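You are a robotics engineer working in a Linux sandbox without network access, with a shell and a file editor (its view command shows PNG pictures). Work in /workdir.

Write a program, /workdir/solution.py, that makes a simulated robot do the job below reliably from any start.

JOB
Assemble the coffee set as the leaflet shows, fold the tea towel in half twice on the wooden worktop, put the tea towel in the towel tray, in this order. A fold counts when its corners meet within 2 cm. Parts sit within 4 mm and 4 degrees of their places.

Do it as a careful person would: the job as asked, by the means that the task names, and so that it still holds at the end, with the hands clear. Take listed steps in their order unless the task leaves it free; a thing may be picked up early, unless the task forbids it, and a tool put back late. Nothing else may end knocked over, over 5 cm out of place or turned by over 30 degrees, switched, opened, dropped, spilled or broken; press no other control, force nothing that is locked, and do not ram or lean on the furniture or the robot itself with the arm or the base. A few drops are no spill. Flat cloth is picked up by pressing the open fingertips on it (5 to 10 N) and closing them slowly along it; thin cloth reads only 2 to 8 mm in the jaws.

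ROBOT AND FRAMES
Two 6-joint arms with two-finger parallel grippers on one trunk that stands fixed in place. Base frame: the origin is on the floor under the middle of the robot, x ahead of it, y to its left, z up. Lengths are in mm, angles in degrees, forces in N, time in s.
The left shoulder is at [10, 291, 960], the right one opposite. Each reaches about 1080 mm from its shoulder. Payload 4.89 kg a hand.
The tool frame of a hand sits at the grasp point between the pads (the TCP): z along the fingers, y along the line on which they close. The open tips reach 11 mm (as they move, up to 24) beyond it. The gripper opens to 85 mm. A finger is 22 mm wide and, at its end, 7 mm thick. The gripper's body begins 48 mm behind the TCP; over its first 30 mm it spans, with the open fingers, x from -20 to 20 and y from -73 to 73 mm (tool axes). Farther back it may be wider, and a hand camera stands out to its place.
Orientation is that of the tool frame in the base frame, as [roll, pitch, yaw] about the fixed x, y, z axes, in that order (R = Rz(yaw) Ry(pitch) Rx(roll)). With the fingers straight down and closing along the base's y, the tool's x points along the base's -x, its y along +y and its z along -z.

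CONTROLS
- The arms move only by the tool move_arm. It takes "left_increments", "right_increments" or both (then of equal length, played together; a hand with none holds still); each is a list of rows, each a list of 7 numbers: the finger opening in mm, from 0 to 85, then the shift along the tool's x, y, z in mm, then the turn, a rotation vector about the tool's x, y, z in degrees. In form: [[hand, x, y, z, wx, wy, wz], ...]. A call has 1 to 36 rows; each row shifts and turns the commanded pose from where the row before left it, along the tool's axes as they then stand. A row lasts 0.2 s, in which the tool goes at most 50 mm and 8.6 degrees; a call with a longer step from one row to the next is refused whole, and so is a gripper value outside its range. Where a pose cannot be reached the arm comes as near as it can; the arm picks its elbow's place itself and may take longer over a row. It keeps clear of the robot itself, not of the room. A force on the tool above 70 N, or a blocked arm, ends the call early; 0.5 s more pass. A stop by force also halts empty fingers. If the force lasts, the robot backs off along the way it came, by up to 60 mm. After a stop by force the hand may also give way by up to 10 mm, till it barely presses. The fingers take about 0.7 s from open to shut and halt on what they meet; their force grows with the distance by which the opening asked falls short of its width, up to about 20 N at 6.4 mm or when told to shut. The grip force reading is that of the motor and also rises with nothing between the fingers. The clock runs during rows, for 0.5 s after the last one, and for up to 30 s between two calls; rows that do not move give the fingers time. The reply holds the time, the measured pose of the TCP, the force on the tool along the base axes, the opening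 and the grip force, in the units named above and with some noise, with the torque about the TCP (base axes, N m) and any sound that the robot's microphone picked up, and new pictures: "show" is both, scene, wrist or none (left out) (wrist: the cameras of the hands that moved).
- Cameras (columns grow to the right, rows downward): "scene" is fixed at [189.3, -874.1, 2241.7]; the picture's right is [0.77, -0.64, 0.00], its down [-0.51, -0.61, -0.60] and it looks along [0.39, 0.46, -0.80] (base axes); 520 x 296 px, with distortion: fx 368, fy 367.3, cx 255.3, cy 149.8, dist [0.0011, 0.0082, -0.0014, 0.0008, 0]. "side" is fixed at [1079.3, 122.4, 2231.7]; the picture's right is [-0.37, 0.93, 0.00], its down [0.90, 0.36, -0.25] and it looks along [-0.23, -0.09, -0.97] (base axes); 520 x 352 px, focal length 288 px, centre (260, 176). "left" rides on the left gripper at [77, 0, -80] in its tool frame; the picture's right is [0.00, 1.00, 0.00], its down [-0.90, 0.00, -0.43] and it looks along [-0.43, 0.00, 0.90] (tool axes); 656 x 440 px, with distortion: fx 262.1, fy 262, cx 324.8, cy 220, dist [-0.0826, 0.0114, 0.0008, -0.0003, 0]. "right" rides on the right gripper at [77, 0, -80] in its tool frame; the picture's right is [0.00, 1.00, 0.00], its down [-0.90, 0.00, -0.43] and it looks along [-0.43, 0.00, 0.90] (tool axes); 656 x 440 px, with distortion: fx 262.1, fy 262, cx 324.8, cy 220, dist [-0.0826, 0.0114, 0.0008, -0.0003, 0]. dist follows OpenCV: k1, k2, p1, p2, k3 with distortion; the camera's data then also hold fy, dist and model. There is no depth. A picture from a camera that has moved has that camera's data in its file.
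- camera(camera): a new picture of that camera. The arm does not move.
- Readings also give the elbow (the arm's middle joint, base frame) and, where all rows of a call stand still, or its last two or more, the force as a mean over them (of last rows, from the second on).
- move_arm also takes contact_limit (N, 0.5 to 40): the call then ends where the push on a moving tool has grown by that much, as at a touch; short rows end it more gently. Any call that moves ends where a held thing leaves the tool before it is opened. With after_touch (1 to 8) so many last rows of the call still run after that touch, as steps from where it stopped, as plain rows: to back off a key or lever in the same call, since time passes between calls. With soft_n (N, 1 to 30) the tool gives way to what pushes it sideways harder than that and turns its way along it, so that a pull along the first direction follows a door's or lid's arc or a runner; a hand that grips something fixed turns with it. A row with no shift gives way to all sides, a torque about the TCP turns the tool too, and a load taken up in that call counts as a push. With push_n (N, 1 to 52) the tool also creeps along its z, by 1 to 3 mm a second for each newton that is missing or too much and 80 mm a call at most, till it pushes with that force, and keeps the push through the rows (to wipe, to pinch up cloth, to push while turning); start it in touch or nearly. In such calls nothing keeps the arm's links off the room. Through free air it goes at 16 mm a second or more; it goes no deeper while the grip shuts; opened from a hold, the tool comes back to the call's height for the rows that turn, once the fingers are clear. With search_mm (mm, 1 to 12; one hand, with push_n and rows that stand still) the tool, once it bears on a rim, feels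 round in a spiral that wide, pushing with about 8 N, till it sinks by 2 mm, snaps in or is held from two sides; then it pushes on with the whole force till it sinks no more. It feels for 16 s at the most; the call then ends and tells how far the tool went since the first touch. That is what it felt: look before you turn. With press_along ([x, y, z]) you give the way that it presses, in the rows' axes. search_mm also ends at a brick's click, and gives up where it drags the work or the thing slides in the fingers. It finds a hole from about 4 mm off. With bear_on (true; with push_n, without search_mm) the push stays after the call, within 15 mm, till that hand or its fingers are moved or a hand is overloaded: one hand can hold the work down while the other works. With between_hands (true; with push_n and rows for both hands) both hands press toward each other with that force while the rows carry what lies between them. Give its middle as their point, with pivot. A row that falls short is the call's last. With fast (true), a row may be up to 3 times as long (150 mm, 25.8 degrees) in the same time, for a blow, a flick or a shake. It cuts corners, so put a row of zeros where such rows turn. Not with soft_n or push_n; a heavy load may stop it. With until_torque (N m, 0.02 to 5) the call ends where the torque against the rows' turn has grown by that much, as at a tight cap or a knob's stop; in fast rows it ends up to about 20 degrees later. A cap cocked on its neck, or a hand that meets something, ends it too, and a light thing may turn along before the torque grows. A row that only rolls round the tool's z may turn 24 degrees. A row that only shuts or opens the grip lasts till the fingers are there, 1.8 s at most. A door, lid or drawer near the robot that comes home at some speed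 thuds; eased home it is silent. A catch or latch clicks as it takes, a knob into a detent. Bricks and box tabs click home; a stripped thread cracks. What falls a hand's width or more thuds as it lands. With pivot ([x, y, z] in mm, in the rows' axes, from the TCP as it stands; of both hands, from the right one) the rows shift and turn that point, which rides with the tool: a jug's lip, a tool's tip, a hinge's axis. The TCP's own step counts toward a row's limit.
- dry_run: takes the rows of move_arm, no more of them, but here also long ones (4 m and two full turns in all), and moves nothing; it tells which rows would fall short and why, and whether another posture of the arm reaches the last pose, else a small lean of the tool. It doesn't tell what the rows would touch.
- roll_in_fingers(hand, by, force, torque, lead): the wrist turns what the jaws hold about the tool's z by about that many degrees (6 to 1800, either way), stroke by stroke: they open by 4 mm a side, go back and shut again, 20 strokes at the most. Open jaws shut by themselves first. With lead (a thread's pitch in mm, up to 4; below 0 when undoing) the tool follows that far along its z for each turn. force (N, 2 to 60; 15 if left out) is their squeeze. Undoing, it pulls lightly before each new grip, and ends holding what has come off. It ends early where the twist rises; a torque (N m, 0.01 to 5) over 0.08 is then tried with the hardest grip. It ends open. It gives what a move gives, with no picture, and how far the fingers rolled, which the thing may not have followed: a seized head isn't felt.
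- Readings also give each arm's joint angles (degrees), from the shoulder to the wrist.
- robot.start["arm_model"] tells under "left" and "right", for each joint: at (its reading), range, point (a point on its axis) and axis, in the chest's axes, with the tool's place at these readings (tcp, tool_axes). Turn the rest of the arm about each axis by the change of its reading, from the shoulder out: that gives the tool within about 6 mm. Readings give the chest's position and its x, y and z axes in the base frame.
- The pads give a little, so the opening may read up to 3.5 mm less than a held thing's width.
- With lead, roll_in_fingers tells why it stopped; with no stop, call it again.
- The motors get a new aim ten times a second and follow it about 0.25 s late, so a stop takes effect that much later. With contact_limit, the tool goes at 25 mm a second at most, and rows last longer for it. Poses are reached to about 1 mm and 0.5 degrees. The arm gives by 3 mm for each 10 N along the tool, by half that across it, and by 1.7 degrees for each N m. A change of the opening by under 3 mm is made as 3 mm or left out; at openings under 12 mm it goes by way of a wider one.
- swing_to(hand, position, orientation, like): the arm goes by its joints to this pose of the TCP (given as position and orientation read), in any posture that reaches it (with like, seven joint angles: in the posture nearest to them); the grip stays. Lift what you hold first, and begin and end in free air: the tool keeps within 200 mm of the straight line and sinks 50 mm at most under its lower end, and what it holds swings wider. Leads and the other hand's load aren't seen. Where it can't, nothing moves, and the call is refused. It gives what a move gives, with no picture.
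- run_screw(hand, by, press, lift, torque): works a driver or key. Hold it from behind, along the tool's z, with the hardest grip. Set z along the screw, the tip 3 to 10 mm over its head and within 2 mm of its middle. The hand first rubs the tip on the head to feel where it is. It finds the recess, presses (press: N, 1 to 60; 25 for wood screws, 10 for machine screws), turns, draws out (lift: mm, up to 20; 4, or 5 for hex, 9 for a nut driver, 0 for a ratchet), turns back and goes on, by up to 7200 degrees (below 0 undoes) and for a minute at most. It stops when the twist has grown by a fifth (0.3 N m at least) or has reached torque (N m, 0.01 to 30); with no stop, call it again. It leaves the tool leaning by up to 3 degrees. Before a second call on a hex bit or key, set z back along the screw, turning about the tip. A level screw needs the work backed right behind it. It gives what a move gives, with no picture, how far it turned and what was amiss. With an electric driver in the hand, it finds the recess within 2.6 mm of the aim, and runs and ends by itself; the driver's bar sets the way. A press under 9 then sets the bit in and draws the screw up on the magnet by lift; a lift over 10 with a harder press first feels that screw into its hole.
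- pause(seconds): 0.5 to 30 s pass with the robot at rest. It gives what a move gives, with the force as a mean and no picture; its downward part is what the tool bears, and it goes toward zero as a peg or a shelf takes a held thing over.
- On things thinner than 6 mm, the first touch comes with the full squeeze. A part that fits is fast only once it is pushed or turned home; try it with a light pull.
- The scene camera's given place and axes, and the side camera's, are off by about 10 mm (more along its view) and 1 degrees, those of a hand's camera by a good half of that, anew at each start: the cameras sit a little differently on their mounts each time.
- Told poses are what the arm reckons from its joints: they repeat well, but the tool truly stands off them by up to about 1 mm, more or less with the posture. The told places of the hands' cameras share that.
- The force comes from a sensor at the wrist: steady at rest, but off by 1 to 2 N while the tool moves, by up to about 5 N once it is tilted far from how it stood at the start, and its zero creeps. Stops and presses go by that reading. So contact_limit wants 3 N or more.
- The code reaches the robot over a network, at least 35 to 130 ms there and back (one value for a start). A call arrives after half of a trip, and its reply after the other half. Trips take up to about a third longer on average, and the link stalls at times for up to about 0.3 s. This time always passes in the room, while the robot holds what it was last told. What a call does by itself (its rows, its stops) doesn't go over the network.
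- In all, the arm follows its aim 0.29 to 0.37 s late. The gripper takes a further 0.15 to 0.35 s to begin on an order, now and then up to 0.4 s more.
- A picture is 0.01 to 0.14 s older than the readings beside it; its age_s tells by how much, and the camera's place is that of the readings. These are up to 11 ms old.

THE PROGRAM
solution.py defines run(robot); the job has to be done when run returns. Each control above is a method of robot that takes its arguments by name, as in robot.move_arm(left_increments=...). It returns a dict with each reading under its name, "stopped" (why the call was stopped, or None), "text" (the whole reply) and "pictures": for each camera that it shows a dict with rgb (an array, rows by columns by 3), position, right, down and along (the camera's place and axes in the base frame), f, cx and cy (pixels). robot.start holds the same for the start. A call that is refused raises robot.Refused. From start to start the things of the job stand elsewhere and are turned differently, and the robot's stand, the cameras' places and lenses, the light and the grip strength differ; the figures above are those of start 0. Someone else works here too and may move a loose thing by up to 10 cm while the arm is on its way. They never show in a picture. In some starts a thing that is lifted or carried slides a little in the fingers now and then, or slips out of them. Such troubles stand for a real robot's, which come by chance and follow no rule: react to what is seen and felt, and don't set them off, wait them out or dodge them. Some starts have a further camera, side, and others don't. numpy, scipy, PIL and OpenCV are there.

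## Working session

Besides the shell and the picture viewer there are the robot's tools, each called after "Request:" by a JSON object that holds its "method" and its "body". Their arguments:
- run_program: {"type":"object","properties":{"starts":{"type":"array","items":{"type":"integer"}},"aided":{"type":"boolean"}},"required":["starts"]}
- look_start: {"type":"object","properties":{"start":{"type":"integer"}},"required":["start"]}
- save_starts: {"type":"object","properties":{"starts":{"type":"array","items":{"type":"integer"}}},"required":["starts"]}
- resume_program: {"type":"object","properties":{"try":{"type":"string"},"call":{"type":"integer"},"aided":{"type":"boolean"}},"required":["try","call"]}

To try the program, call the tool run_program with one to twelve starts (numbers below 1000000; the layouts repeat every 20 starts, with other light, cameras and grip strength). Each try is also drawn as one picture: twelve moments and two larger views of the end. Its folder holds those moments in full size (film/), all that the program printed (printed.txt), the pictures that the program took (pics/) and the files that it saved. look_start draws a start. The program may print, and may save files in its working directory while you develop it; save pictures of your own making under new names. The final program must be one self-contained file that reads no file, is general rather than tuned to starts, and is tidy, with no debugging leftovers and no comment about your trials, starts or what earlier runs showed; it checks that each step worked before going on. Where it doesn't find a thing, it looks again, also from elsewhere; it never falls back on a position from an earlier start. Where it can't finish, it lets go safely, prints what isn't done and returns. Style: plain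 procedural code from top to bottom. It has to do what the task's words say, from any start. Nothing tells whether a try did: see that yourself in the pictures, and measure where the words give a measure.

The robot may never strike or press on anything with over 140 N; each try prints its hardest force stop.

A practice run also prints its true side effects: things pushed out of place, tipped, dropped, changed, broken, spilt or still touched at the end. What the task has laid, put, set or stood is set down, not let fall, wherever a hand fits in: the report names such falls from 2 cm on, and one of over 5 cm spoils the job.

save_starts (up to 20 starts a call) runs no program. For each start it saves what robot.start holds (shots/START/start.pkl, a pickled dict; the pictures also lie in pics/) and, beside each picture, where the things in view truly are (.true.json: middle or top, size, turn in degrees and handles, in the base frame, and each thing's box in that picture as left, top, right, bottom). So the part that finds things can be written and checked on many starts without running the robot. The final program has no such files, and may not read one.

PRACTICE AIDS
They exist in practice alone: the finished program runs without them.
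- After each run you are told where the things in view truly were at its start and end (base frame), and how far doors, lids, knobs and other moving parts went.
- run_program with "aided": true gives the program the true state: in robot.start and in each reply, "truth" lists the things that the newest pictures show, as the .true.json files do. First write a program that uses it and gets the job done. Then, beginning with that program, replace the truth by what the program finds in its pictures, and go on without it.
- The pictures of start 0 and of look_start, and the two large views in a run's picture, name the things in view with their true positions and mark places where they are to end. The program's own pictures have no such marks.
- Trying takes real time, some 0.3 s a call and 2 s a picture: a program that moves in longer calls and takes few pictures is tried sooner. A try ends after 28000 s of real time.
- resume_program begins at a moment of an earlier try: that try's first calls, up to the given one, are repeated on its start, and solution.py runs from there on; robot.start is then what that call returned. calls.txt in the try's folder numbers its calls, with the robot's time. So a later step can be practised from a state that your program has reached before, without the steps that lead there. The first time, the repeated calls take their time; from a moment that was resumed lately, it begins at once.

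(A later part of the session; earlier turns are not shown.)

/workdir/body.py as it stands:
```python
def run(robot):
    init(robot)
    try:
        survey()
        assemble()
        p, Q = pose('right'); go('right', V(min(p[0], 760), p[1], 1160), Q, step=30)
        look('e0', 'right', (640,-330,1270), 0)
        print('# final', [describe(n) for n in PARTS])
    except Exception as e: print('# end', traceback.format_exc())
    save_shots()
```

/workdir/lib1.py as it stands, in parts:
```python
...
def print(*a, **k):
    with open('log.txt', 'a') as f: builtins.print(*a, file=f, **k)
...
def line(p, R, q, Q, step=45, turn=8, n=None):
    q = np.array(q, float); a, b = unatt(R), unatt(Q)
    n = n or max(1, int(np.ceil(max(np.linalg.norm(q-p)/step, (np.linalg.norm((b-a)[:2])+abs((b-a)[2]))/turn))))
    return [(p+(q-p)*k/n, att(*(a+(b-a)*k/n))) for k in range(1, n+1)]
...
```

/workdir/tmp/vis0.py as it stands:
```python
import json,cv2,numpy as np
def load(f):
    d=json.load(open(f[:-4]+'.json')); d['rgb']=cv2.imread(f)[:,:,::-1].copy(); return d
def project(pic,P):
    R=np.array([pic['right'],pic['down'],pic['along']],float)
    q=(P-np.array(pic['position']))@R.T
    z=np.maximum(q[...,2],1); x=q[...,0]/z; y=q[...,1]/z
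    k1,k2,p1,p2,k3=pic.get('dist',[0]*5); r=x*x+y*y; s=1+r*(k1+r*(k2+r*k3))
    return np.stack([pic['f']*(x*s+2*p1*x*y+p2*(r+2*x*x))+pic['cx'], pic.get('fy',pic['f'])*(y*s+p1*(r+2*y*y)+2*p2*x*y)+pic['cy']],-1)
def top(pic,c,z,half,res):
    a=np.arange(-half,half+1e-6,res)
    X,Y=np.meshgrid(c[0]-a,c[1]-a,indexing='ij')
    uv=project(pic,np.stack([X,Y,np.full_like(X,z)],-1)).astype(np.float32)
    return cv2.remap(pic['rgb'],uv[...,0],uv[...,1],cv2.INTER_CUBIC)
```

View /workdir/tmp/a.png

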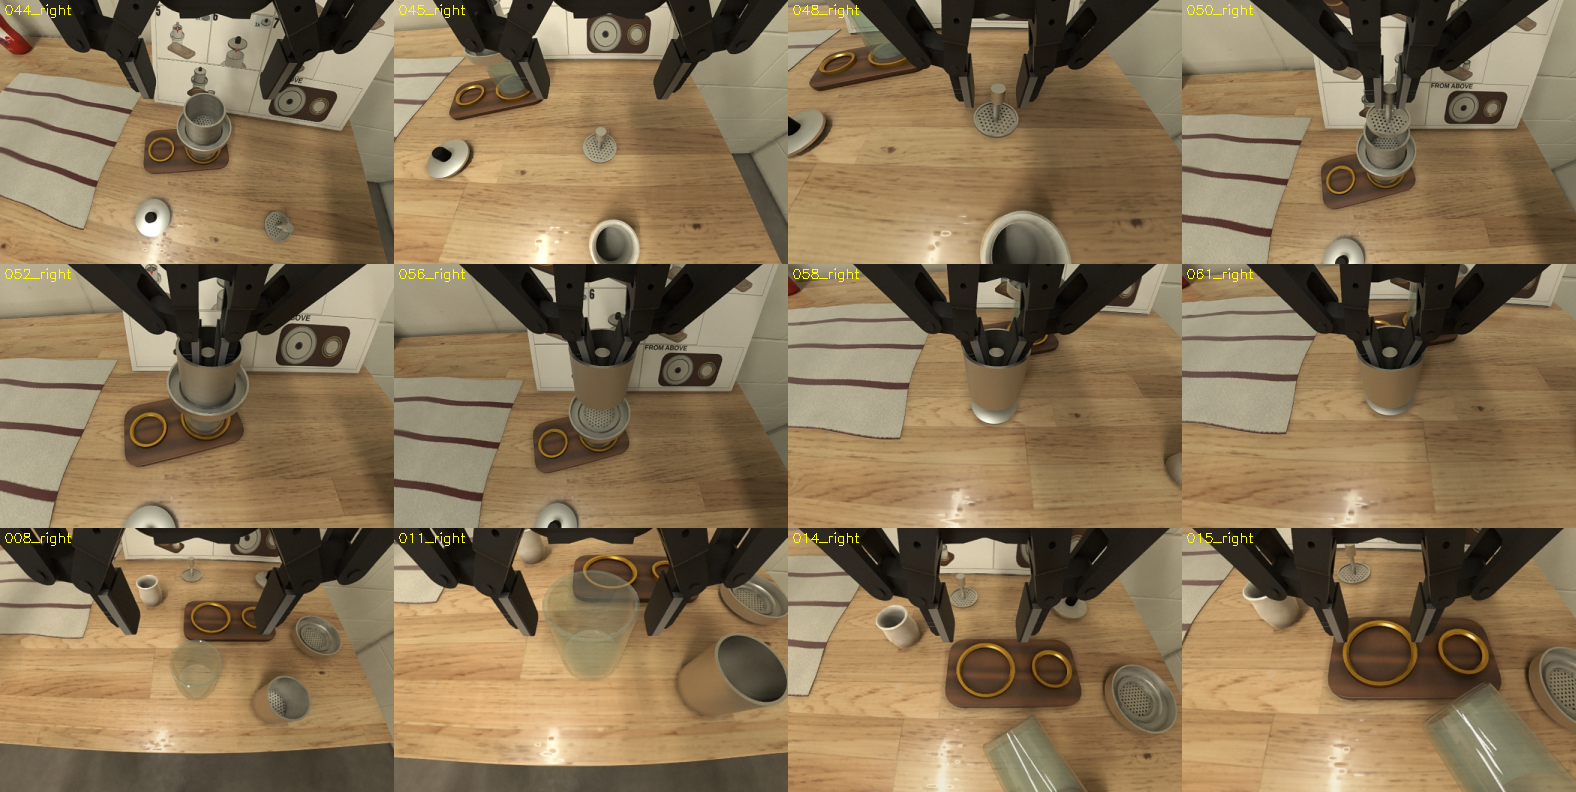

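```bash
cd /workdir; python3 - <<'EOF'
import pickle,glob,numpy as np,cv2
tiles=[]
for f in sorted(glob.glob('runs/020_*/shots.pkl')):
    sh=pickle.load(open(f,'rb'))
    T0=sh[4]['truth']
    for s in sh:
        if s['tag'].startswith(('hover','around')):
            n=s['tag'].split(' ',1)[1]
            d=np.array(s['truth'][n]['centre'])-T0[n]['centre']
            b=np.array(s['truth']['serving board']['centre'])-T0['serving board']['centre']
            if np.abs(d).max()>1.5 or np.abs(b).max()>2.5: print(f,s['tag'],d,b)
    if f.split('start')[1][:2] in('22','31','37'):
        tiles.append(np.hstack([cv2.resize(s['pic']['rgb'][::-1,::-1,::-1],None,fx=0.5,fy=0.5,interpolation=cv2.INTER_AREA) for s in sh[:5]]))
cv2.imwrite('tmp/a.png',np.vstack(tiles))
print({k:(v if k!='rgb' else v.dtype) for k,v in sh[0]['pic'].items()})
EOF
```

```text
runs/020_start29/shots.pkl hover tasting glass [ 37. -53.   0.] [0. 0. 0.]
runs/020_start29/shots.pkl around tasting glass [ 37. -53.   0.] [0. 0. 0.]
runs/020_start35/shots.pkl around filter lid [2. 0. 0.] [0. 0. 0.]
{'position': array([ 640.9, -401. , 1270.2]), 'right': array([2.e-04, 1.e+00, 2.e-03]), 'down': array([ 0.9026, -0.001 ,  0.4305]), 'along': array([ 0.4305,  0.0018, -0.9026]), 'f': 262.1, 'cx': 324.8, 'cy': 220.0, 'fy': 262.0, 'dist': array([-0.0826,  0.0114,  0.0008, -0.0003,  0.    ]), 'model': 'radial', 'age_s': 0.048, 'rgb': dtype('uint8')}
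```

View /workdir/tmp/a.png

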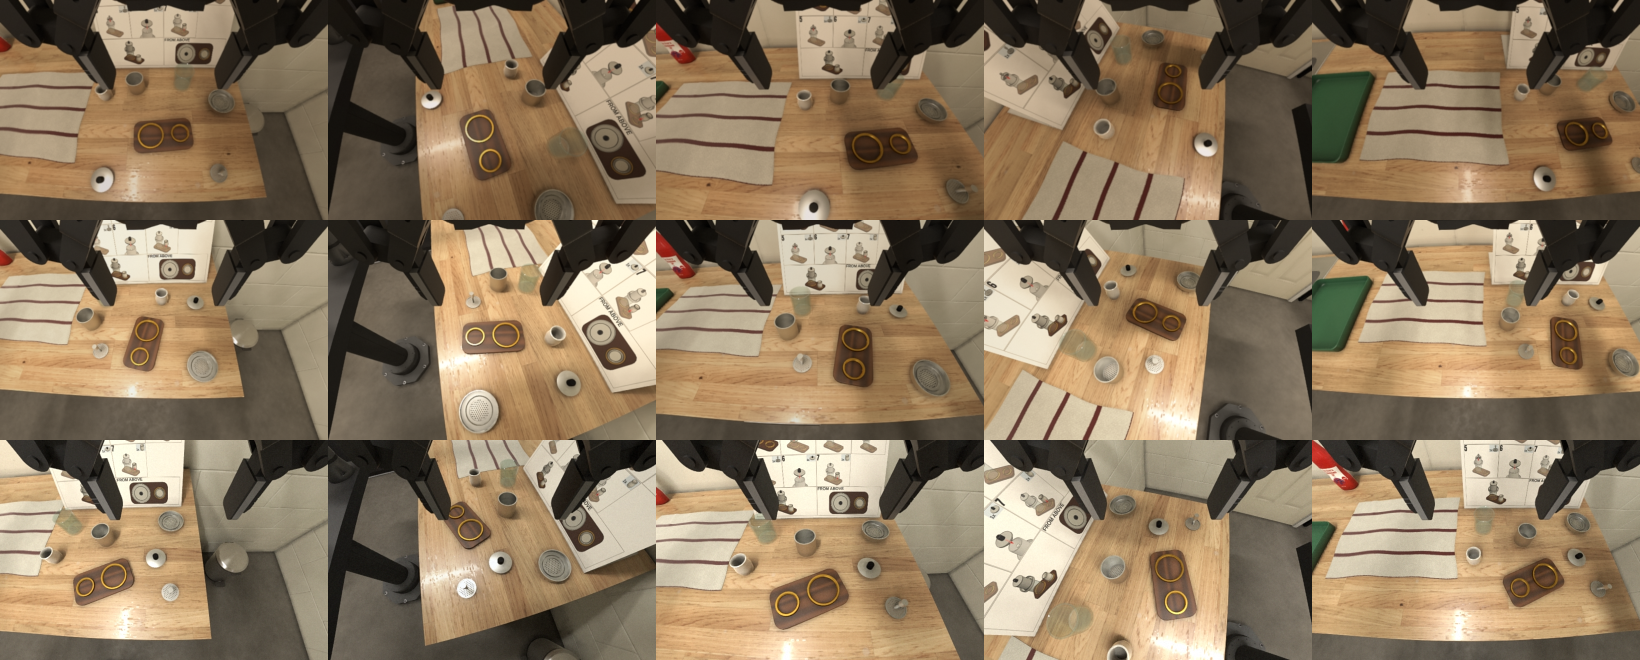

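```bash
cd /workdir; cat > tmp/hullview.py <<'EOF'
import sys,pickle; sys.path.insert(0,'/workdir/tmp')
from vis0 import *
from scipy.spatial.transform import Rotation as Ro
sh=pickle.load(open('/workdir/runs/020_start31/shots.pkl','rb'))
tiles=[]
for tag in ['s0','over tasting glass','around filter lid','over filter press']:
    s=[s for s in sh if s['tag']==tag][0]
    im=s['pic']['rgb'][:,:,::-1].copy()
    im=np.clip(255*(im/255.)**0.6,0,255).astype(np.uint8)
    for k in range(0,656,50): cv2.line(im,(k,0),(k,439),(255,255,0),1); cv2.putText(im,str(k),(k+2,12),0,0.4,(0,0,255))
    for k in range(0,440,50): cv2.line(im,(0,k),(655,k),(255,255,0),1); cv2.putText(im,str(k),(2,k+12),0,0.4,(0,0,255))
    cv2.putText(im,'%s w=%.0f'%(tag,s['w']),(200,40),0,0.6,(0,0,255),2)
    tiles.append(im)
cv2.imwrite('/workdir/tmp/a.png',np.vstack([np.hstack(tiles[:2]),np.hstack(tiles[2:])]))
EOF
python3 tmp/hullview.py
```

```text
(no output)
```

View /workdir/tmp/a.png

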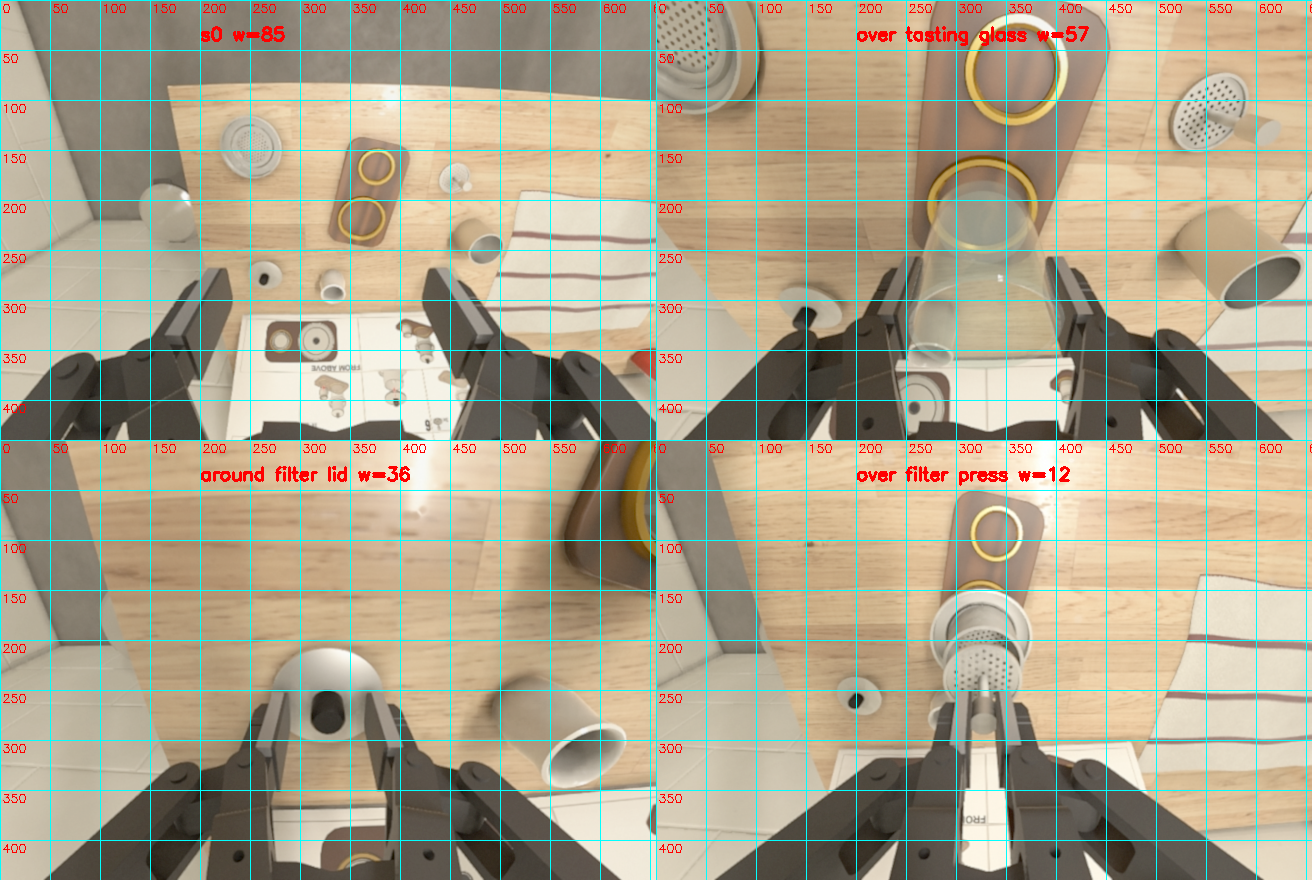

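```bash
cd /workdir; ls; wc -l lib1.py asm1.py body.py; cat lib1.py
```

```text
asm1.py
body.py
crop.py
lib0.py
lib1.py
mont.py
pics
runs
shots
show.sh
solution.py
start0
tmp
  261 lib1.py
   96 asm1.py
   10 body.py
  367 total
import numpy as np, cv2, pickle, time, os, re, builtins, traceback
from scipy.spatial.transform import Rotation as Ro
np.set_printoptions(precision=1, suppress=True, linewidth=200)
S = {}
DOWN = np.diag([-1.0, 1.0, -1.0])
def print(*a, **k):
    with open('log.txt', 'a') as f: builtins.print(*a, file=f, **k)
def start_no():
    m = re.search(r'start(\d+)', os.getcwd())
    return int(m.group(1)) if m else -1
def V(*a): return np.array(a, float)
def Rz(a): return Ro.from_euler('z', a, degrees=True).as_matrix()
def att(tx=0, ty=0, spin=0):
    return Ro.from_rotvec([ty, -tx, 0], degrees=True).as_matrix() @ Rz(spin) @ DOWN
def unatt(R):
    z = R[:,2]; h = np.hypot(z[0], z[1]); t = np.degrees(np.arctan2(h, -z[2]))
    tx, ty = (t*z[0]/h, t*z[1]/h) if h > 1e-9 else (0, 0)
    M = Ro.from_rotvec([ty, -tx, 0], degrees=True).as_matrix().T @ R @ DOWN
    return V(tx, ty, np.degrees(np.arctan2(M[1,0], M[0,0])))
def line(p, R, q, Q, step=45, turn=8, n=None):
    q = np.array(q, float); a, b = unatt(R), unatt(Q)
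    n = n or max(1, int(np.ceil(max(np.linalg.norm(q-p)/step, (np.linalg.norm((b-a)[:2])+abs((b-a)[2]))/turn))))
    return [(p+(q-p)*k/n, att(*(a+(b-a)*k/n))) for k in range(1, n+1)]
def pose(hand):
    r = S['r']
    return np.array(r[hand+'_position'], float), Ro.from_euler('xyz', r[hand+'_orientation'], degrees=True).as_matrix()
def keep(r):
    S['r'] = {**S.get('r', {}), **r}
    for t in r.get('truth') or []: S.setdefault('T', {})[t['name']] = t
    return r
def stretch(hand, p, R):
    side = 1 if hand == 'left' else -1
    W = p - 242*R[:,2] - V(60, 420*side, 960)
    d = np.hypot(W[0], W[1])
    b = np.arctan2(W[1], W[0]) + side*np.arcsin(134/d)
    u = V(np.cos(b), np.sin(b), 0); a = V(-np.sin(b), np.cos(b), 0)
    v = np.cross(R[:,2], a); v /= np.linalg.norm(v)
    w = W - 100*v
    return np.hypot(w@u, w[2])
def play(paths, grips={}, **kw):
    n = max(len(w) for w in paths.values())
    G = {}
    for h in paths:
        paths[h] = list(paths[h]) + [paths[h][-1]]*(n-len(paths[h]))
        g = grips.get(h, S.setdefault('g'+h, 85))
        G[h] = list(g)+[g[-1]]*(n-len(g)) if np.ndim(g) else [g]*n
        S['g'+h] = G[h][-1]
    for i in range(0, n, 36):
        args = {}
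        for h, w in paths.items():
            p, R = pose(h); rows = []
            for (q, Q), g in zip(w[i:i+36], G[h][i:i+36]):
                rows.append([float(g), *map(float, R.T@(q-p)), *map(float, Ro.from_matrix(R.T@Q).as_rotvec(degrees=True))])
                p, R = q, Q
            args[h+'_increments'] = rows
        k = dict(kw)
        if i+36 < n: k.pop('show', None)
        r = keep(S['robot'].move_arm(**args, **k))
        if r['stopped']:
            print('stopped:', r['stopped']); break
    for h in paths:
        e = np.linalg.norm(pose(h)[0]-paths[h][-1][0])
        if e > 6 and not r['stopped'] and 'push_n' not in kw: print('stopped short', h, round(e), paths[h][-1][0])
    return r
def go(hand, q, Q=None, grip=None, step=45, turn=8, hold=0, **kw):
    p, R = pose(hand)
    w = line(p, R, q, R if Q is None else Q, step, turn)
    return play({hand: w+[w[-1]]*hold}, {} if grip is None else {hand: grip}, **kw)
def go2(t, grip=None, step=45, turn=8, hold=0, **kw):
    n = max(len(line(*pose(h), *t[h], step, turn)) for h in t)
    P = {h: line(*pose(h), *t[h], n=n) for h in t}
    return play({h: w+[w[-1]]*hold for h, w in P.items()}, {} if grip is None else {h: grip for h in t}, **kw)
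def poly(hand, pts, step=20):
    p, R = pose(hand); w = []
    for q, Q in pts:
        w += line(p, R, q, Q, step, 5); p, R = q, Q
    return w
def still(hands, grips, **kw):
    if isinstance(hands, str): hands = [hands]
    return play({h: [pose(h)]*len(grips) for h in hands}, {h: list(grips) for h in hands}, **kw)
def init(robot):
    S.clear(); S['robot'] = robot; keep(robot.start)
def truth(): return S['T']
def snap(*cams):
    for c in cams: r = keep(S['robot'].camera(camera=c))
    return r
def st(tag, *hands):
    r = S['r']
    for h in hands or ('left', 'right'):
        print(tag, 't', r['t'], h, r[h+'_position'], r[h+'_orientation'], 'F', r[h+'_force'], 'w', r[h+'_grip_width'], r[h+'_grasp_force'])
def tray():
    t = truth()['towel tray']; return np.array(t.get('top', t.get('centre')))*V(1,1,0), (t['yaw']+45) % 90 - 45
def tipq(p, Q):
    t = np.degrees(np.arccos(np.clip(-Q[2,2], -1, 1)))
    return p - Q[:,2]*24 + V(0, 0, 11*np.sin(np.radians(t))), Q
def edge_x(): return truth()['wooden worktop']['top'][0]-315
def settle(H, opening, push=8):
    for _ in range(4):
        r = still(H, [opening]*4, push_n=push)
        if all(r[h+'_force'][2] > push-3 for h in H): break
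    return r
def pinchd(H, opening, push=8, show='none', n=6, shift=None):
    settle(H, opening, push)
    g = list(np.linspace(opening, 0, n+1))[1:] + [0]*4
    P = {}
    for h in H:
        p, R = pose(h)
        s = V(0,0,0) if shift is None else shift
        P[h] = [(p + s*(opening-g[k])/2 + R[:,0]*0.15*(-1)**k, R) for k in range(len(g))]
    r = play(P, {h: g for h in H}, push_n=push, show=show); st('pinch', *H)
    return r
def tow2(tag):
    t = truth()['tea towel']
    c = np.array(t['own_corners'])
    d = {f'{a}{b}': np.linalg.norm((c[a]-c[b])[:2]) for a, b in [(0,1),(3,2),(0,3),(1,2),(0,2),(1,3)]}
    f = lambda a, b: '(%+d,%+d,%d)' % (*(c[a]-c[b])[:2], c[a][2]-910)
    if d['03'] > 300: rel = 'c1%s c3(%d,%d,%d) c2-c3%s' % (f(1,0), c[3][0]-edge_x(), c[3][1], c[3][2]-910, f(2,3))
    else: rel = ' '.join('c%d%s' % (k, f(k,0)) for k in (1, 2, 3))
    print('#', tag, 'c0(%d,%d,%d)' % (c[0][0]-edge_x(), c[0][1], c[0][2]-910), rel, 'top', int(t['top_z']-910), 'max %.0f' % (max(d.values()) if d['03'] < 300 else max(d['01'], d['32'])))
    return c
def lean(hand, p, spin, lim=800):
    side = 1 if hand == 'right' else -1
    for t in range(0, 40, 2):
        Q = att(0, side*t, spin)
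        if stretch(hand, tipq(p, Q)[0], Q) < lim: break
    return Q
def dragF(ov, yR):
    c = tow2('start')
    H = ('left', 'right'); Q = {'left': att(0,0,90), 'right': att(0,0,-90)}
    a = {'right': c[0]+V(30,30,0), 'left': c[3]+V(30,-30,0)}
    go2({h: (a[h]+V(0,0,250), Q[h]) for h in H}, grip=0)
    go2({h: (a[h]+V(0,0,27), Q[h]) for h in H}, step=30)
    settle(H, 0, 6)
    d = {'right': V(edge_x()-ov-c[0][0], yR-c[0][1], 0), 'left': V(edge_x()-ov-c[3][0], yR-c[0][1], 0)}
    n = int(np.linalg.norm(d['left'])/12)+1
    play({h: line(*pose(h), pose(h)[0]+d[h], Q[h], n=n) for h in H}, push_n=6); st('drag')
    go2({h: (pose(h)[0]+V(0,0,70), Q[h]) for h in H}, show='wrist', grip=0)
    return tow2('drag')
def fold1F(c, depth=22, opening=36, inset=16, rel=23, bias=-5, hi=105):
    H = ('left', 'right')
    dx = depth - opening/2
    a = {'right': c[1]+V(-dx, inset, 0), 'left': c[2]+V(-dx, -inset, 0)}
    Q = {'left': lean('left', a['left']+V(0,0,30), 90), 'right': lean('right', a['right']+V(0,0,30), -90)}
    go2({h: tipq(a[h]+V(-40,0,50), Q[h]) for h in H}, grip=opening)
    go2({h: tipq(a[h]+V(0,0,3), Q[h]) for h in H}, step=20)
    pinchd(H, opening, show='wrist'); c = tow2('pinch1')
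    b = {'right': c[0]*V(1,1,0)+V(rel, inset-bias, 911), 'left': c[3]*V(1,1,0)+V(rel, -inset-bias, 911)}
    def arc(h, s):
        t = np.pi*s
        m = (a[h]+b[h])/2; e = (b[h]-a[h])/2
        u = unatt(Q[h])
        return tipq(m - e*np.cos(t) + V(0,0,7+hi*np.sin(t)), att(0, u[1]*min(1, 2-2*s), u[2]))
    play({h: [arc(h, s) for s in np.linspace(0.04, 0.98, 22)] for h in H})
    still(H, [30])
    go2({h: (pose(h)[0]+V(-15,0,100), pose(h)[1]) for h in H}, step=20, show='wrist')
    return tow2('fold1')
def fold2F(c, tilt=72, ins=14, sd=16, yaw=180, prof=None, rel=0, zr=932, gap=4, sins=16, asym=1, zl=924, hands=2, first='right', ropen=18, xb=0):
    E = edge_x()
    H = ['right', 'left'][:hands]
    QR = lambda s: att(tilt, 0, 90-180*s)
    QL = lambda s: att(0, 0, -90+yaw*s)
    yl = min(c[2][1], c[3][1])
    aR = V(E-gap, yl-ins, 913)
    z = QR(0)[:,2]
    so = sd+14
    sx = (c[2][0]+c[3][0])/2+143
    aL = V(sx-sd+so/2, yl-sins+3, 911)
    R = lambda p, s=0: (p-24*QR(s)[:,2], QR(s))
    go2({'left': (aL+V(0,0,130) if hands == 2 else V(E+150, 150, 1200), QL(0)), 'right': R(aR+V(-70,-150,90))}, grip=46)
    go('right', *R(aR-z*45), show='wrist')
    go('right', *R(aR), step=10, contact_limit=6, show='wrist'); st('in', 'right')
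    still(['right'], [34, 22, 12, 0, 0, 0], show='wrist'); st('pinch', 'right'); c = tow2('face')
    if hands == 2:
        go('left', aL+V(0,0,50), grip=so); go('left', aL+V(0,0,28), step=12, show='wrist')
        pinchd(['left'], so, show='wrist', shift=V(-asym,0,0)); c = tow2('spine')
    a = {'left': pose('left')[0]*V(1,1,0)+V(0,0,911), 'right': pose('right')[0]+24*z}
    yr = (c[0][1]+c[1][1])/2; yl = (c[2][1]+c[3][1])/2
    dx = (c[0][0]+c[1][0]-c[2][0]-c[3][0])/2+xb
    b = {h: V(a[h][0]+dx, yr+(yl-a[h][1])+rel, zl if h == 'left' else zr) for h in H}
    def arc(h, s):
        u = (1-np.cos(np.pi*s))/4 + s/2
        p = a[h] + (b[h]-a[h])*u + V(0, 0, np.interp(u, *zip(*prof)))
        return R(p, s) if h == 'right' else (p+V(0,0,24), QL(s))
    play({h: [arc(h, s) for s in np.linspace(0.02, 1, 34)] for h in H}, show='both'); st('down'); c = tow2('down2')
    def left_out():
        if hands == 2:
            still(['left'], [26]); go('left', pose('left')[0]+V(0,0,110), step=20, show='wrist'); tow2('outl')
    if first == 'left': left_out()
    still(['right'], [ropen]); go('right', pose('right')[0]-z*40*V(1,1,0), step=8, show='wrist'); tow2('outr')
    if first != 'left': left_out()
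    go2({'right': (V(450,-250,1050), att(30)), 'left': (V(E+80,yr+90,1070), att())}, grip=50, show='wrist')
    return tow2('fold2')
def transferF(c, h=130, o3=44, d3=26, side=35):
    m = c.mean(0)
    p = V(m[0]+72, m[1]+190, 911)
    go('left', p+V(0,o3/2-d3,100), att(), grip=o3)
    go('left', p+V(0,o3/2-d3,30), att(), step=15, show='wrist')
    pinchd(['left'], o3, show='wrist'); tow2('pinch3')
    tr, yaw = tray()
    p, Q = pose('left')
    T = lambda x, y, z: tr + Rz(yaw) @ V(x, y, 0) + V(0, 0, 934+z)
    u = Rz(yaw).T @ (p-tr)
    x = np.clip(u[0], -side, side)
    Q1 = att(0, 0, yaw)
    hd = -np.degrees(np.arctan2(x-u[0], 200))
    pts = [(p+V(0,0,30), Q), (T(u[0]+0.3*(x-u[0]),u[1],h), att(0,0,hd/2)), (T(x,u[1]+90,h), att(0,0,hd/2)), (T(x,max(u[1]+140,-130),h), Q1), (T(x,-40,h), Q1)]
    play({'left': poly('left', pts, 15)}, show='wrist'); tow2('rim')
    play({'left': poly('left', [(T(x,50,(h+30)/2), Q1), (T(x,97,22), Q1)], 12)}, show='wrist'); tow2('laid')
    still(['left'], [24])
    go('left', pose('left')[0]+V(0,0,120), step=20)
    go('left', V(tr[0], tr[1], 1070), att(), grip=85, show='wrist'); tow2('end')
def run_no(): return int(os.path.basename(os.getcwd())[:3])
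def transferG(c, h=130, o3=44, d3=26, side=35, asym=0, tilt=0, push=8, zend=22, yend=97, low=0, xo=72):
    m = c.mean(0)
    p = V(m[0]+xo, m[1]+190, 911)
    A = lambda s: att(0, -tilt, s)
    def tp(p, s=0): return p - A(s)[:,2]*24, A(s)
    a = p+V(0, o3/2-d3, o3/2*np.sin(np.radians(tilt)))
    go('left', *tp(a+V(0,0,76)), grip=o3)
    go('left', *tp(a+V(0,0,6)), step=15, show='wrist')
    pinchd(['left'], o3, push=push, show='wrist', shift=V(0,-asym,0)); tow2('pinch3')
    tr, yaw = tray()
    p, Q = pose('left'); p = p+Q[:,2]*24
    T = lambda x, y, z: tr + Rz(yaw) @ V(x, y, 0) + V(0, 0, 910+z)
    u = Rz(yaw).T @ (p-tr)
    x = np.clip(u[0], -side, side)
    hd = -np.degrees(np.arctan2(x-u[0], 200))
    pts = [tp(p+V(0,0,30)), tp(T(u[0]+0.3*(x-u[0]),u[1],h), hd/2), tp(T(x,u[1]+90,h), hd/2), tp(T(x,max(u[1]+140,-130),h), yaw), tp(T(x,-40,h), yaw)]
    play({'left': poly('left', pts, 15)}, show='wrist'); tow2('rim')
    pts = [tp(T(x,50,(h+30)/2), yaw), tp(T(x,yend,zend), yaw)]
    if low == 1: pts = [tp(T(x,yend+10,h*0.8), yaw), tp(T(x,yend,zend), yaw)]
    if low == 2: pts = [tp(T(x,30,40), yaw), tp(T(x,yend,zend), yaw)]
    play({'left': poly('left', pts, 12)}, show='wrist'); tow2('laid')
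    still(['left'], [24])
    go('left', pose('left')[0]+V(0,0,120), step=20)
    go('left', V(tr[0], tr[1], 1070), att(), grip=85, show='wrist'); tow2('end')
def transferH(c, gy=100, tilt=72, t2=45, top=215, zend=22, gap=4, drag=25, opn=18):
    E = edge_x()
    m = c.mean(0)
    A = lambda t, s=0: Rz(s) @ att(t, 0, -90)
    tp = lambda p, t, s=0: (p-24*A(t, s)[:,2], A(t, s))
    a = V(E-gap, m[1]+gy, 914)
    z = A(tilt)[:,2]
    go2({'right': (V(400,-450,1100), att(30)), 'left': tp(a+V(-70,100,130), tilt)}, grip=50)
    go('left', *tp(a-z*45, tilt), show='wrist')
    go('left', *tp(a, tilt), step=10, contact_limit=6, show='wrist')
    still(['left'], [36, 24, 12, 0, 0, 0], show='wrist'); st('pinch', 'left'); tow2('pinch3')
    tr, yaw = tray()
    T = lambda x, y, z: tr + Rz(yaw) @ V(x, y, 0) + V(0, 0, 910+z)
    y = gy-100
    pts = [tp(a+V(0,0,30), tilt), tp(a+V(40,0,110), 50), tp(a+V(90,0,top), 20)]
    play({'left': poly('left', pts, 15)}, show='both'); tow2('hang')
    x1 = 75+drag
    pts = [tp(T(x1-20,y,top), 20, yaw)]
    play({'left': poly('left', pts, 22)+[pts[-1]]*3}, show='both'); tow2('rim')
    pts = [tp(T(x1-10,y,165), 20, yaw), tp(T(x1-50,y,125), 28, yaw), tp(T(x1-130,y,50), t2, yaw), tp(T(-70,y,zend), t2, yaw)]
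    play({'left': poly('left', pts, 12)}, show='both'); tow2('laid')
    still(['left'], [opn])
    p, Q = pose('left')
    play({'left': poly('left', [(p-Q[:,2]*25-Rz(yaw)@V(8,0,0), Q), (p-Q[:,2]*90, Q)], 10)})
    go('left', V(tr[0], tr[1], 1070), att(), grip=85, show='wrist'); tow2('end')
```

```bash
cd /workdir; cat asm1.py body.py; cat tmp/vis0.py; cat mont.py; cat crop.py
```

```text
def tip_len(g): return np.interp(g, [0, 20, 36, 58, 72, 85], [24, 24, 22.5, 19, 15.5, 11])
def hull(g):
    t = tip_len(g); w = g/2
    boxes = [((-11, 11), (w, w+8), (t-20, t)), ((-13, 13), (w, w+18), (t-40, t-20)), ((-18, 18), (w, min(73, w+33)), (-48, t-40)),
             ((-20, 20), (0, min(73, w+38)), (-78, -48)), ((40, 102), (0, 35), (-120, -66))]
    P = [np.stack(np.meshgrid(*[np.linspace(*r, 4) for r in b]), -1).reshape(-1, 3) for b in boxes]
    a = np.linspace(0, np.pi, 9)
    P += [np.c_[42*np.cos(a), 45*np.sin(a), np.full(9, z)] for z in (-78, -110, -150)]
    P = np.vstack(P)
    return np.vstack([P, P*V(1, -1, 1)])
def room(p, Q, g, obstacles):
    P = p + hull(g) @ Q.T
    d = [(edge_x()+420+0.5*(P[:,2]-910)-P[:,0]).min()]
    for x, y, r, z in obstacles:
        d.append(np.hypot(np.maximum(np.hypot(P[:,0]-x, P[:,1]-y)-r, 0), np.maximum(P[:,2]-z, 0)).min())
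    return min(d)
def tool(spin, tilt): return Rz(spin) @ att(tilt)
def best_spin(tip, tilt, width, g, rise, obstacles):
    best = None
    for s in range(-150, 151, 10):
        Q = tool(s, tilt); p = tip - Q[:,2]*tip_len(width)
        if max(stretch('right', p+V(0,0,z), Q) for z in (0, rise)) > 806: continue
        d = room(p, Q, g, obstacles)
        score = min(d, 16) - abs(s)/40
        if best is None or score > best[0]: best = (score, s, d)
    return best
# name: grip width, opening, tip height over foot, radius, height, seat height over table
PARTS = {'tasting glass': (58, 80, 40, 29, 70, 9), 'filter saucer': (80, 85, 4, 40, 18, 73), 'filter chamber': (52, 74, 26, 26, 52, 84),
         'filter press': (12, 36, 29, 22, 41, 87), 'filter lid': (14, 36, 16, 28, 27, 130), 'milk pot': (38, 58, 14, 19, 44, 9)}
def where(n): return np.array(truth()[n]['centre'], float)*V(1,1,0)+V(0,0,910)
def rings():
    b = truth()['serving board']; u = Rz(b['yaw'])[:,0]
    return where('serving board')-33.5*u, where('serving board')+47.5*u
def shot(tag, hand='right', r=None):
    r = r or S['r']
    S.setdefault('shots', []).append(dict(tag=tag, hand=hand, pic=dict(r['pictures'][hand]), pose=pose(hand), truth=dict(truth()), w=r[hand+'_grip_width']))
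def save_shots(): pickle.dump(S.get('shots', []), open('shots.pkl', 'wb'))
def look(tag, hand, cam, spin, tilt=0):
    Q = tool(spin, tilt)
    go(hand, V(*cam)-Q@V(77,0,-80), Q, grip=85, hold=1, show='wrist'); shot(tag, hand)
def survey():
    look('s0', 'right', (640,-400,1270), 0)
    look('s1', 'right', (740,-470,1230), 75)
    look('s2', 'right', (620,-260,1200), 0, 12)
    look('s3', 'right', (740,-150,1230), -75)
    look('s4', 'right', (640,-80,1270), 0)
def describe(n):
    t = truth()[n]; a = rings()[n == 'milk pot']
    return '%s off(%+.1f,%+.1f) z%s tilt %s' % (n, *(where(n)-a)[:2], t['foot_top_z'], t['tilt'])
def assemble():
    stack = []; top = 923
    for k, (n, (w, g, zt, r, h, seat)) in enumerate(PARTS.items()):
        others = [(*where(m)[:2], PARTS[m][3], 910+PARTS[m][4]) for m in list(PARTS)[k+1:]]
        big, small = rings()
        stack = [(*big[:2], PARTS[m][3], 910+PARTS[m][5]+PARTS[m][4]) for m in list(PARTS)[:k]]
        board = [(*big[:2], 46, 923), (*small[:2], 40, 923)]
        dest = small if n == 'milk pot' else big
        top = max([923]+[o[3] for o in stack])
        over = 923 if n == 'milk pot' else top
        clear = max([923]+[o[3] for o in others])+10-910
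        plans = []
        for tilt in range(0, 25, 2):
            lift = 11*np.sin(np.radians(tilt)) if zt < 20 else 0
            a = best_spin(where(n)+V(0,0,zt+lift), tilt, w, g, clear, others+stack+board)
            b = best_spin(dest+V(0,0,seat+zt+lift), tilt, w, w+12, over+25-910-seat, others+(stack if n == 'milk pot' else []))
            if a and b: plans.append((a[0]+b[0]-tilt*0.4, tilt, a, b, lift))
        _, tilt, a, b, lift = max(plans)
        print('# plan', n, 'tilt', tilt, 'pick', a[1], round(a[2]), 'place', b[1], round(b[2]))
        Q1, Q2 = tool(a[1], tilt), tool(b[1], tilt)
        def tcp(foot, Q): return foot + V(0,0,zt+lift) - Q[:,2]*tip_len(w)
        def inward(p, Q):
            p = p.copy()
            while stretch('right', p, Q) > 804: p[:2] -= 3*(p-V(60,-420,0))[:2]/np.linalg.norm((p-V(60,-420,0))[:2])
            return p
        safe = max(top, 985)+45
        p0, Q0 = pose('right')
        hov = tcp(where(n), Q1); hov[2] = 910+h+75; hov = inward(hov, Q1)
        up = lambda p, Q, z: (inward(V(p[0], p[1], max(p[2], z)), Q), Q)
        play({'right': poly('right', [up(p0, Q0, safe), up(hov, Q1, safe), (hov, Q1)], 40)+[(hov, Q1)]}, {'right': 85}, show='wrist'); shot('hover '+n)
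        p = tcp(where(n), Q1)
        pre = V(p[0], p[1], 910+h+8+tip_len(g))
        go('right', pre, Q1, grip=g, step=25)
        go('right', p, Q1, step=10, contact_limit=5, show='wrist'); shot('around '+n); st('around', 'right')
        still('right', [max(w-8, 0)]); st('grip', 'right')
        q = tcp(dest+V(0,0,over+14-910), Q2)
        zc = tcp(V(0,0,max(top, 910+clear)+14), Q1)[2]
        play({'right': poly('right', [(p+V(0,0,clear), Q1), up(p, Q1, zc), up(q, Q2, zc), (q, Q2)], 25)+[(q, Q2)]}, show='wrist'); shot('over '+n); st('over', 'right')
        go('right', tcp(dest+V(0,0,seat-8), Q2), Q2, step=4, contact_limit=4, show='wrist'); st('down', 'right'); shot('down '+n)
        foot = pose('right')[0][2]-tcp(V(0,0,0), Q2)[2]
        print('# seat', 'foot %.1f' % (foot-910), 'w', S['r']['right_grip_width'], 'F', S['r']['right_force'], describe(n))
        still('right', [min(85, w+(5 if n == 'filter press' else 12))])
        p = pose('right')[0]
        hov = inward(V(p[0], p[1], 910+seat+h+70), Q2)
        play({'right': poly('right', [(p+V(0,0,h-zt+20), Q2)], 12)+line(p+V(0,0,h-zt+20), Q2, hov, Q2, 20)+[(hov, Q2)]})
        still('right', [85], show='wrist'); shot('after '+n)
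        print('# after', 't', S['r']['t'], describe(n))
def run(robot):
    init(robot)
    try:
        survey()
        assemble()
        p, Q = pose('right'); go('right', V(min(p[0], 760), p[1], 1160), Q, step=30)
        look('e0', 'right', (640,-330,1270), 0)
        print('# final', [describe(n) for n in PARTS])
    except Exception as e: print('# end', traceback.format_exc())
    save_shots()
import json,cv2,numpy as np
def load(f):
    d=json.load(open(f[:-4]+'.json')); d['rgb']=cv2.imread(f)[:,:,::-1].copy(); return d
def project(pic,P):
    R=np.array([pic['right'],pic['down'],pic['along']],float)
    q=(P-np.array(pic['position']))@R.T
    z=np.maximum(q[...,2],1); x=q[...,0]/z; y=q[...,1]/z
    k1,k2,p1,p2,k3=pic.get('dist',[0]*5); r=x*x+y*y; s=1+r*(k1+r*(k2+r*k3))
    return np.stack([pic['f']*(x*s+2*p1*x*y+p2*(r+2*x*x))+pic['cx'], pic.get('fy',pic['f'])*(y*s+p1*(r+2*y*y)+2*p2*x*y)+pic['cy']],-1)
def top(pic,c,z,half,res):
    a=np.arange(-half,half+1e-6,res)
    X,Y=np.meshgrid(c[0]-a,c[1]-a,indexing='ij')
    uv=project(pic,np.stack([X,Y,np.full_like(X,z)],-1)).astype(np.float32)
    return cv2.remap(pic['rgb'],uv[...,0],uv[...,1],cv2.INTER_CUBIC)
import sys, cv2, numpy as np
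def mont(out, files, cols=3, scale=1.0, rot=False, label=True):
    ims=[]
    for f in files:
        im=cv2.imread(f) if isinstance(f,str) else f
        if rot: im=im[::-1,::-1].copy()
        if scale!=1: im=cv2.resize(im,None,fx=scale,fy=scale,interpolation=cv2.INTER_CUBIC if scale>1 else cv2.INTER_AREA)
        im=np.ascontiguousarray(im)
        if label and isinstance(f,str): cv2.putText(im,f.split('/')[-1][:-4],(4,14),0,0.45,(0,255,255),1)
        ims.append(im)
    h=max(i.shape[0] for i in ims); w=max(i.shape[1] for i in ims)
    rows=(len(ims)+cols-1)//cols
    M=np.zeros((rows*h,cols*w,3),np.uint8)
    for k,im in enumerate(ims):
        if im.ndim==2: im=cv2.cvtColor(im,cv2.COLOR_GRAY2BGR)
        M[k//cols*h:k//cols*h+im.shape[0],k%cols*w:k%cols*w+im.shape[1]]=im
    cv2.imwrite(out,M)
if __name__=='__main__':
    mont(sys.argv[1], sys.argv[5:], int(sys.argv[2]), float(sys.argv[3]), sys.argv[4]=='r')
import sys,cv2,numpy as np
out,cols,sc,x0,y0,x1,y1=sys.argv[1],int(sys.argv[2]),float(sys.argv[3]),*map(int,sys.argv[4:8])
T=[]
for f in sys.argv[8:]:
    im=cv2.imread(f)[::-1,::-1][y0:y1,x0:x1]
    im=cv2.resize(im,None,fx=sc,fy=sc,interpolation=cv2.INTER_CUBIC)
    cv2.putText(im,f.split('/')[-3][4:]+' '+f.split('/')[-1][:5],(3,14),0,0.5,(0,255,255)); T.append(im)
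while len(T)%cols: T.append(T[0]*0)
cv2.imwrite(out,np.vstack([np.hstack(T[i:i+cols]) for i in range(0,len(T),cols)]))
```

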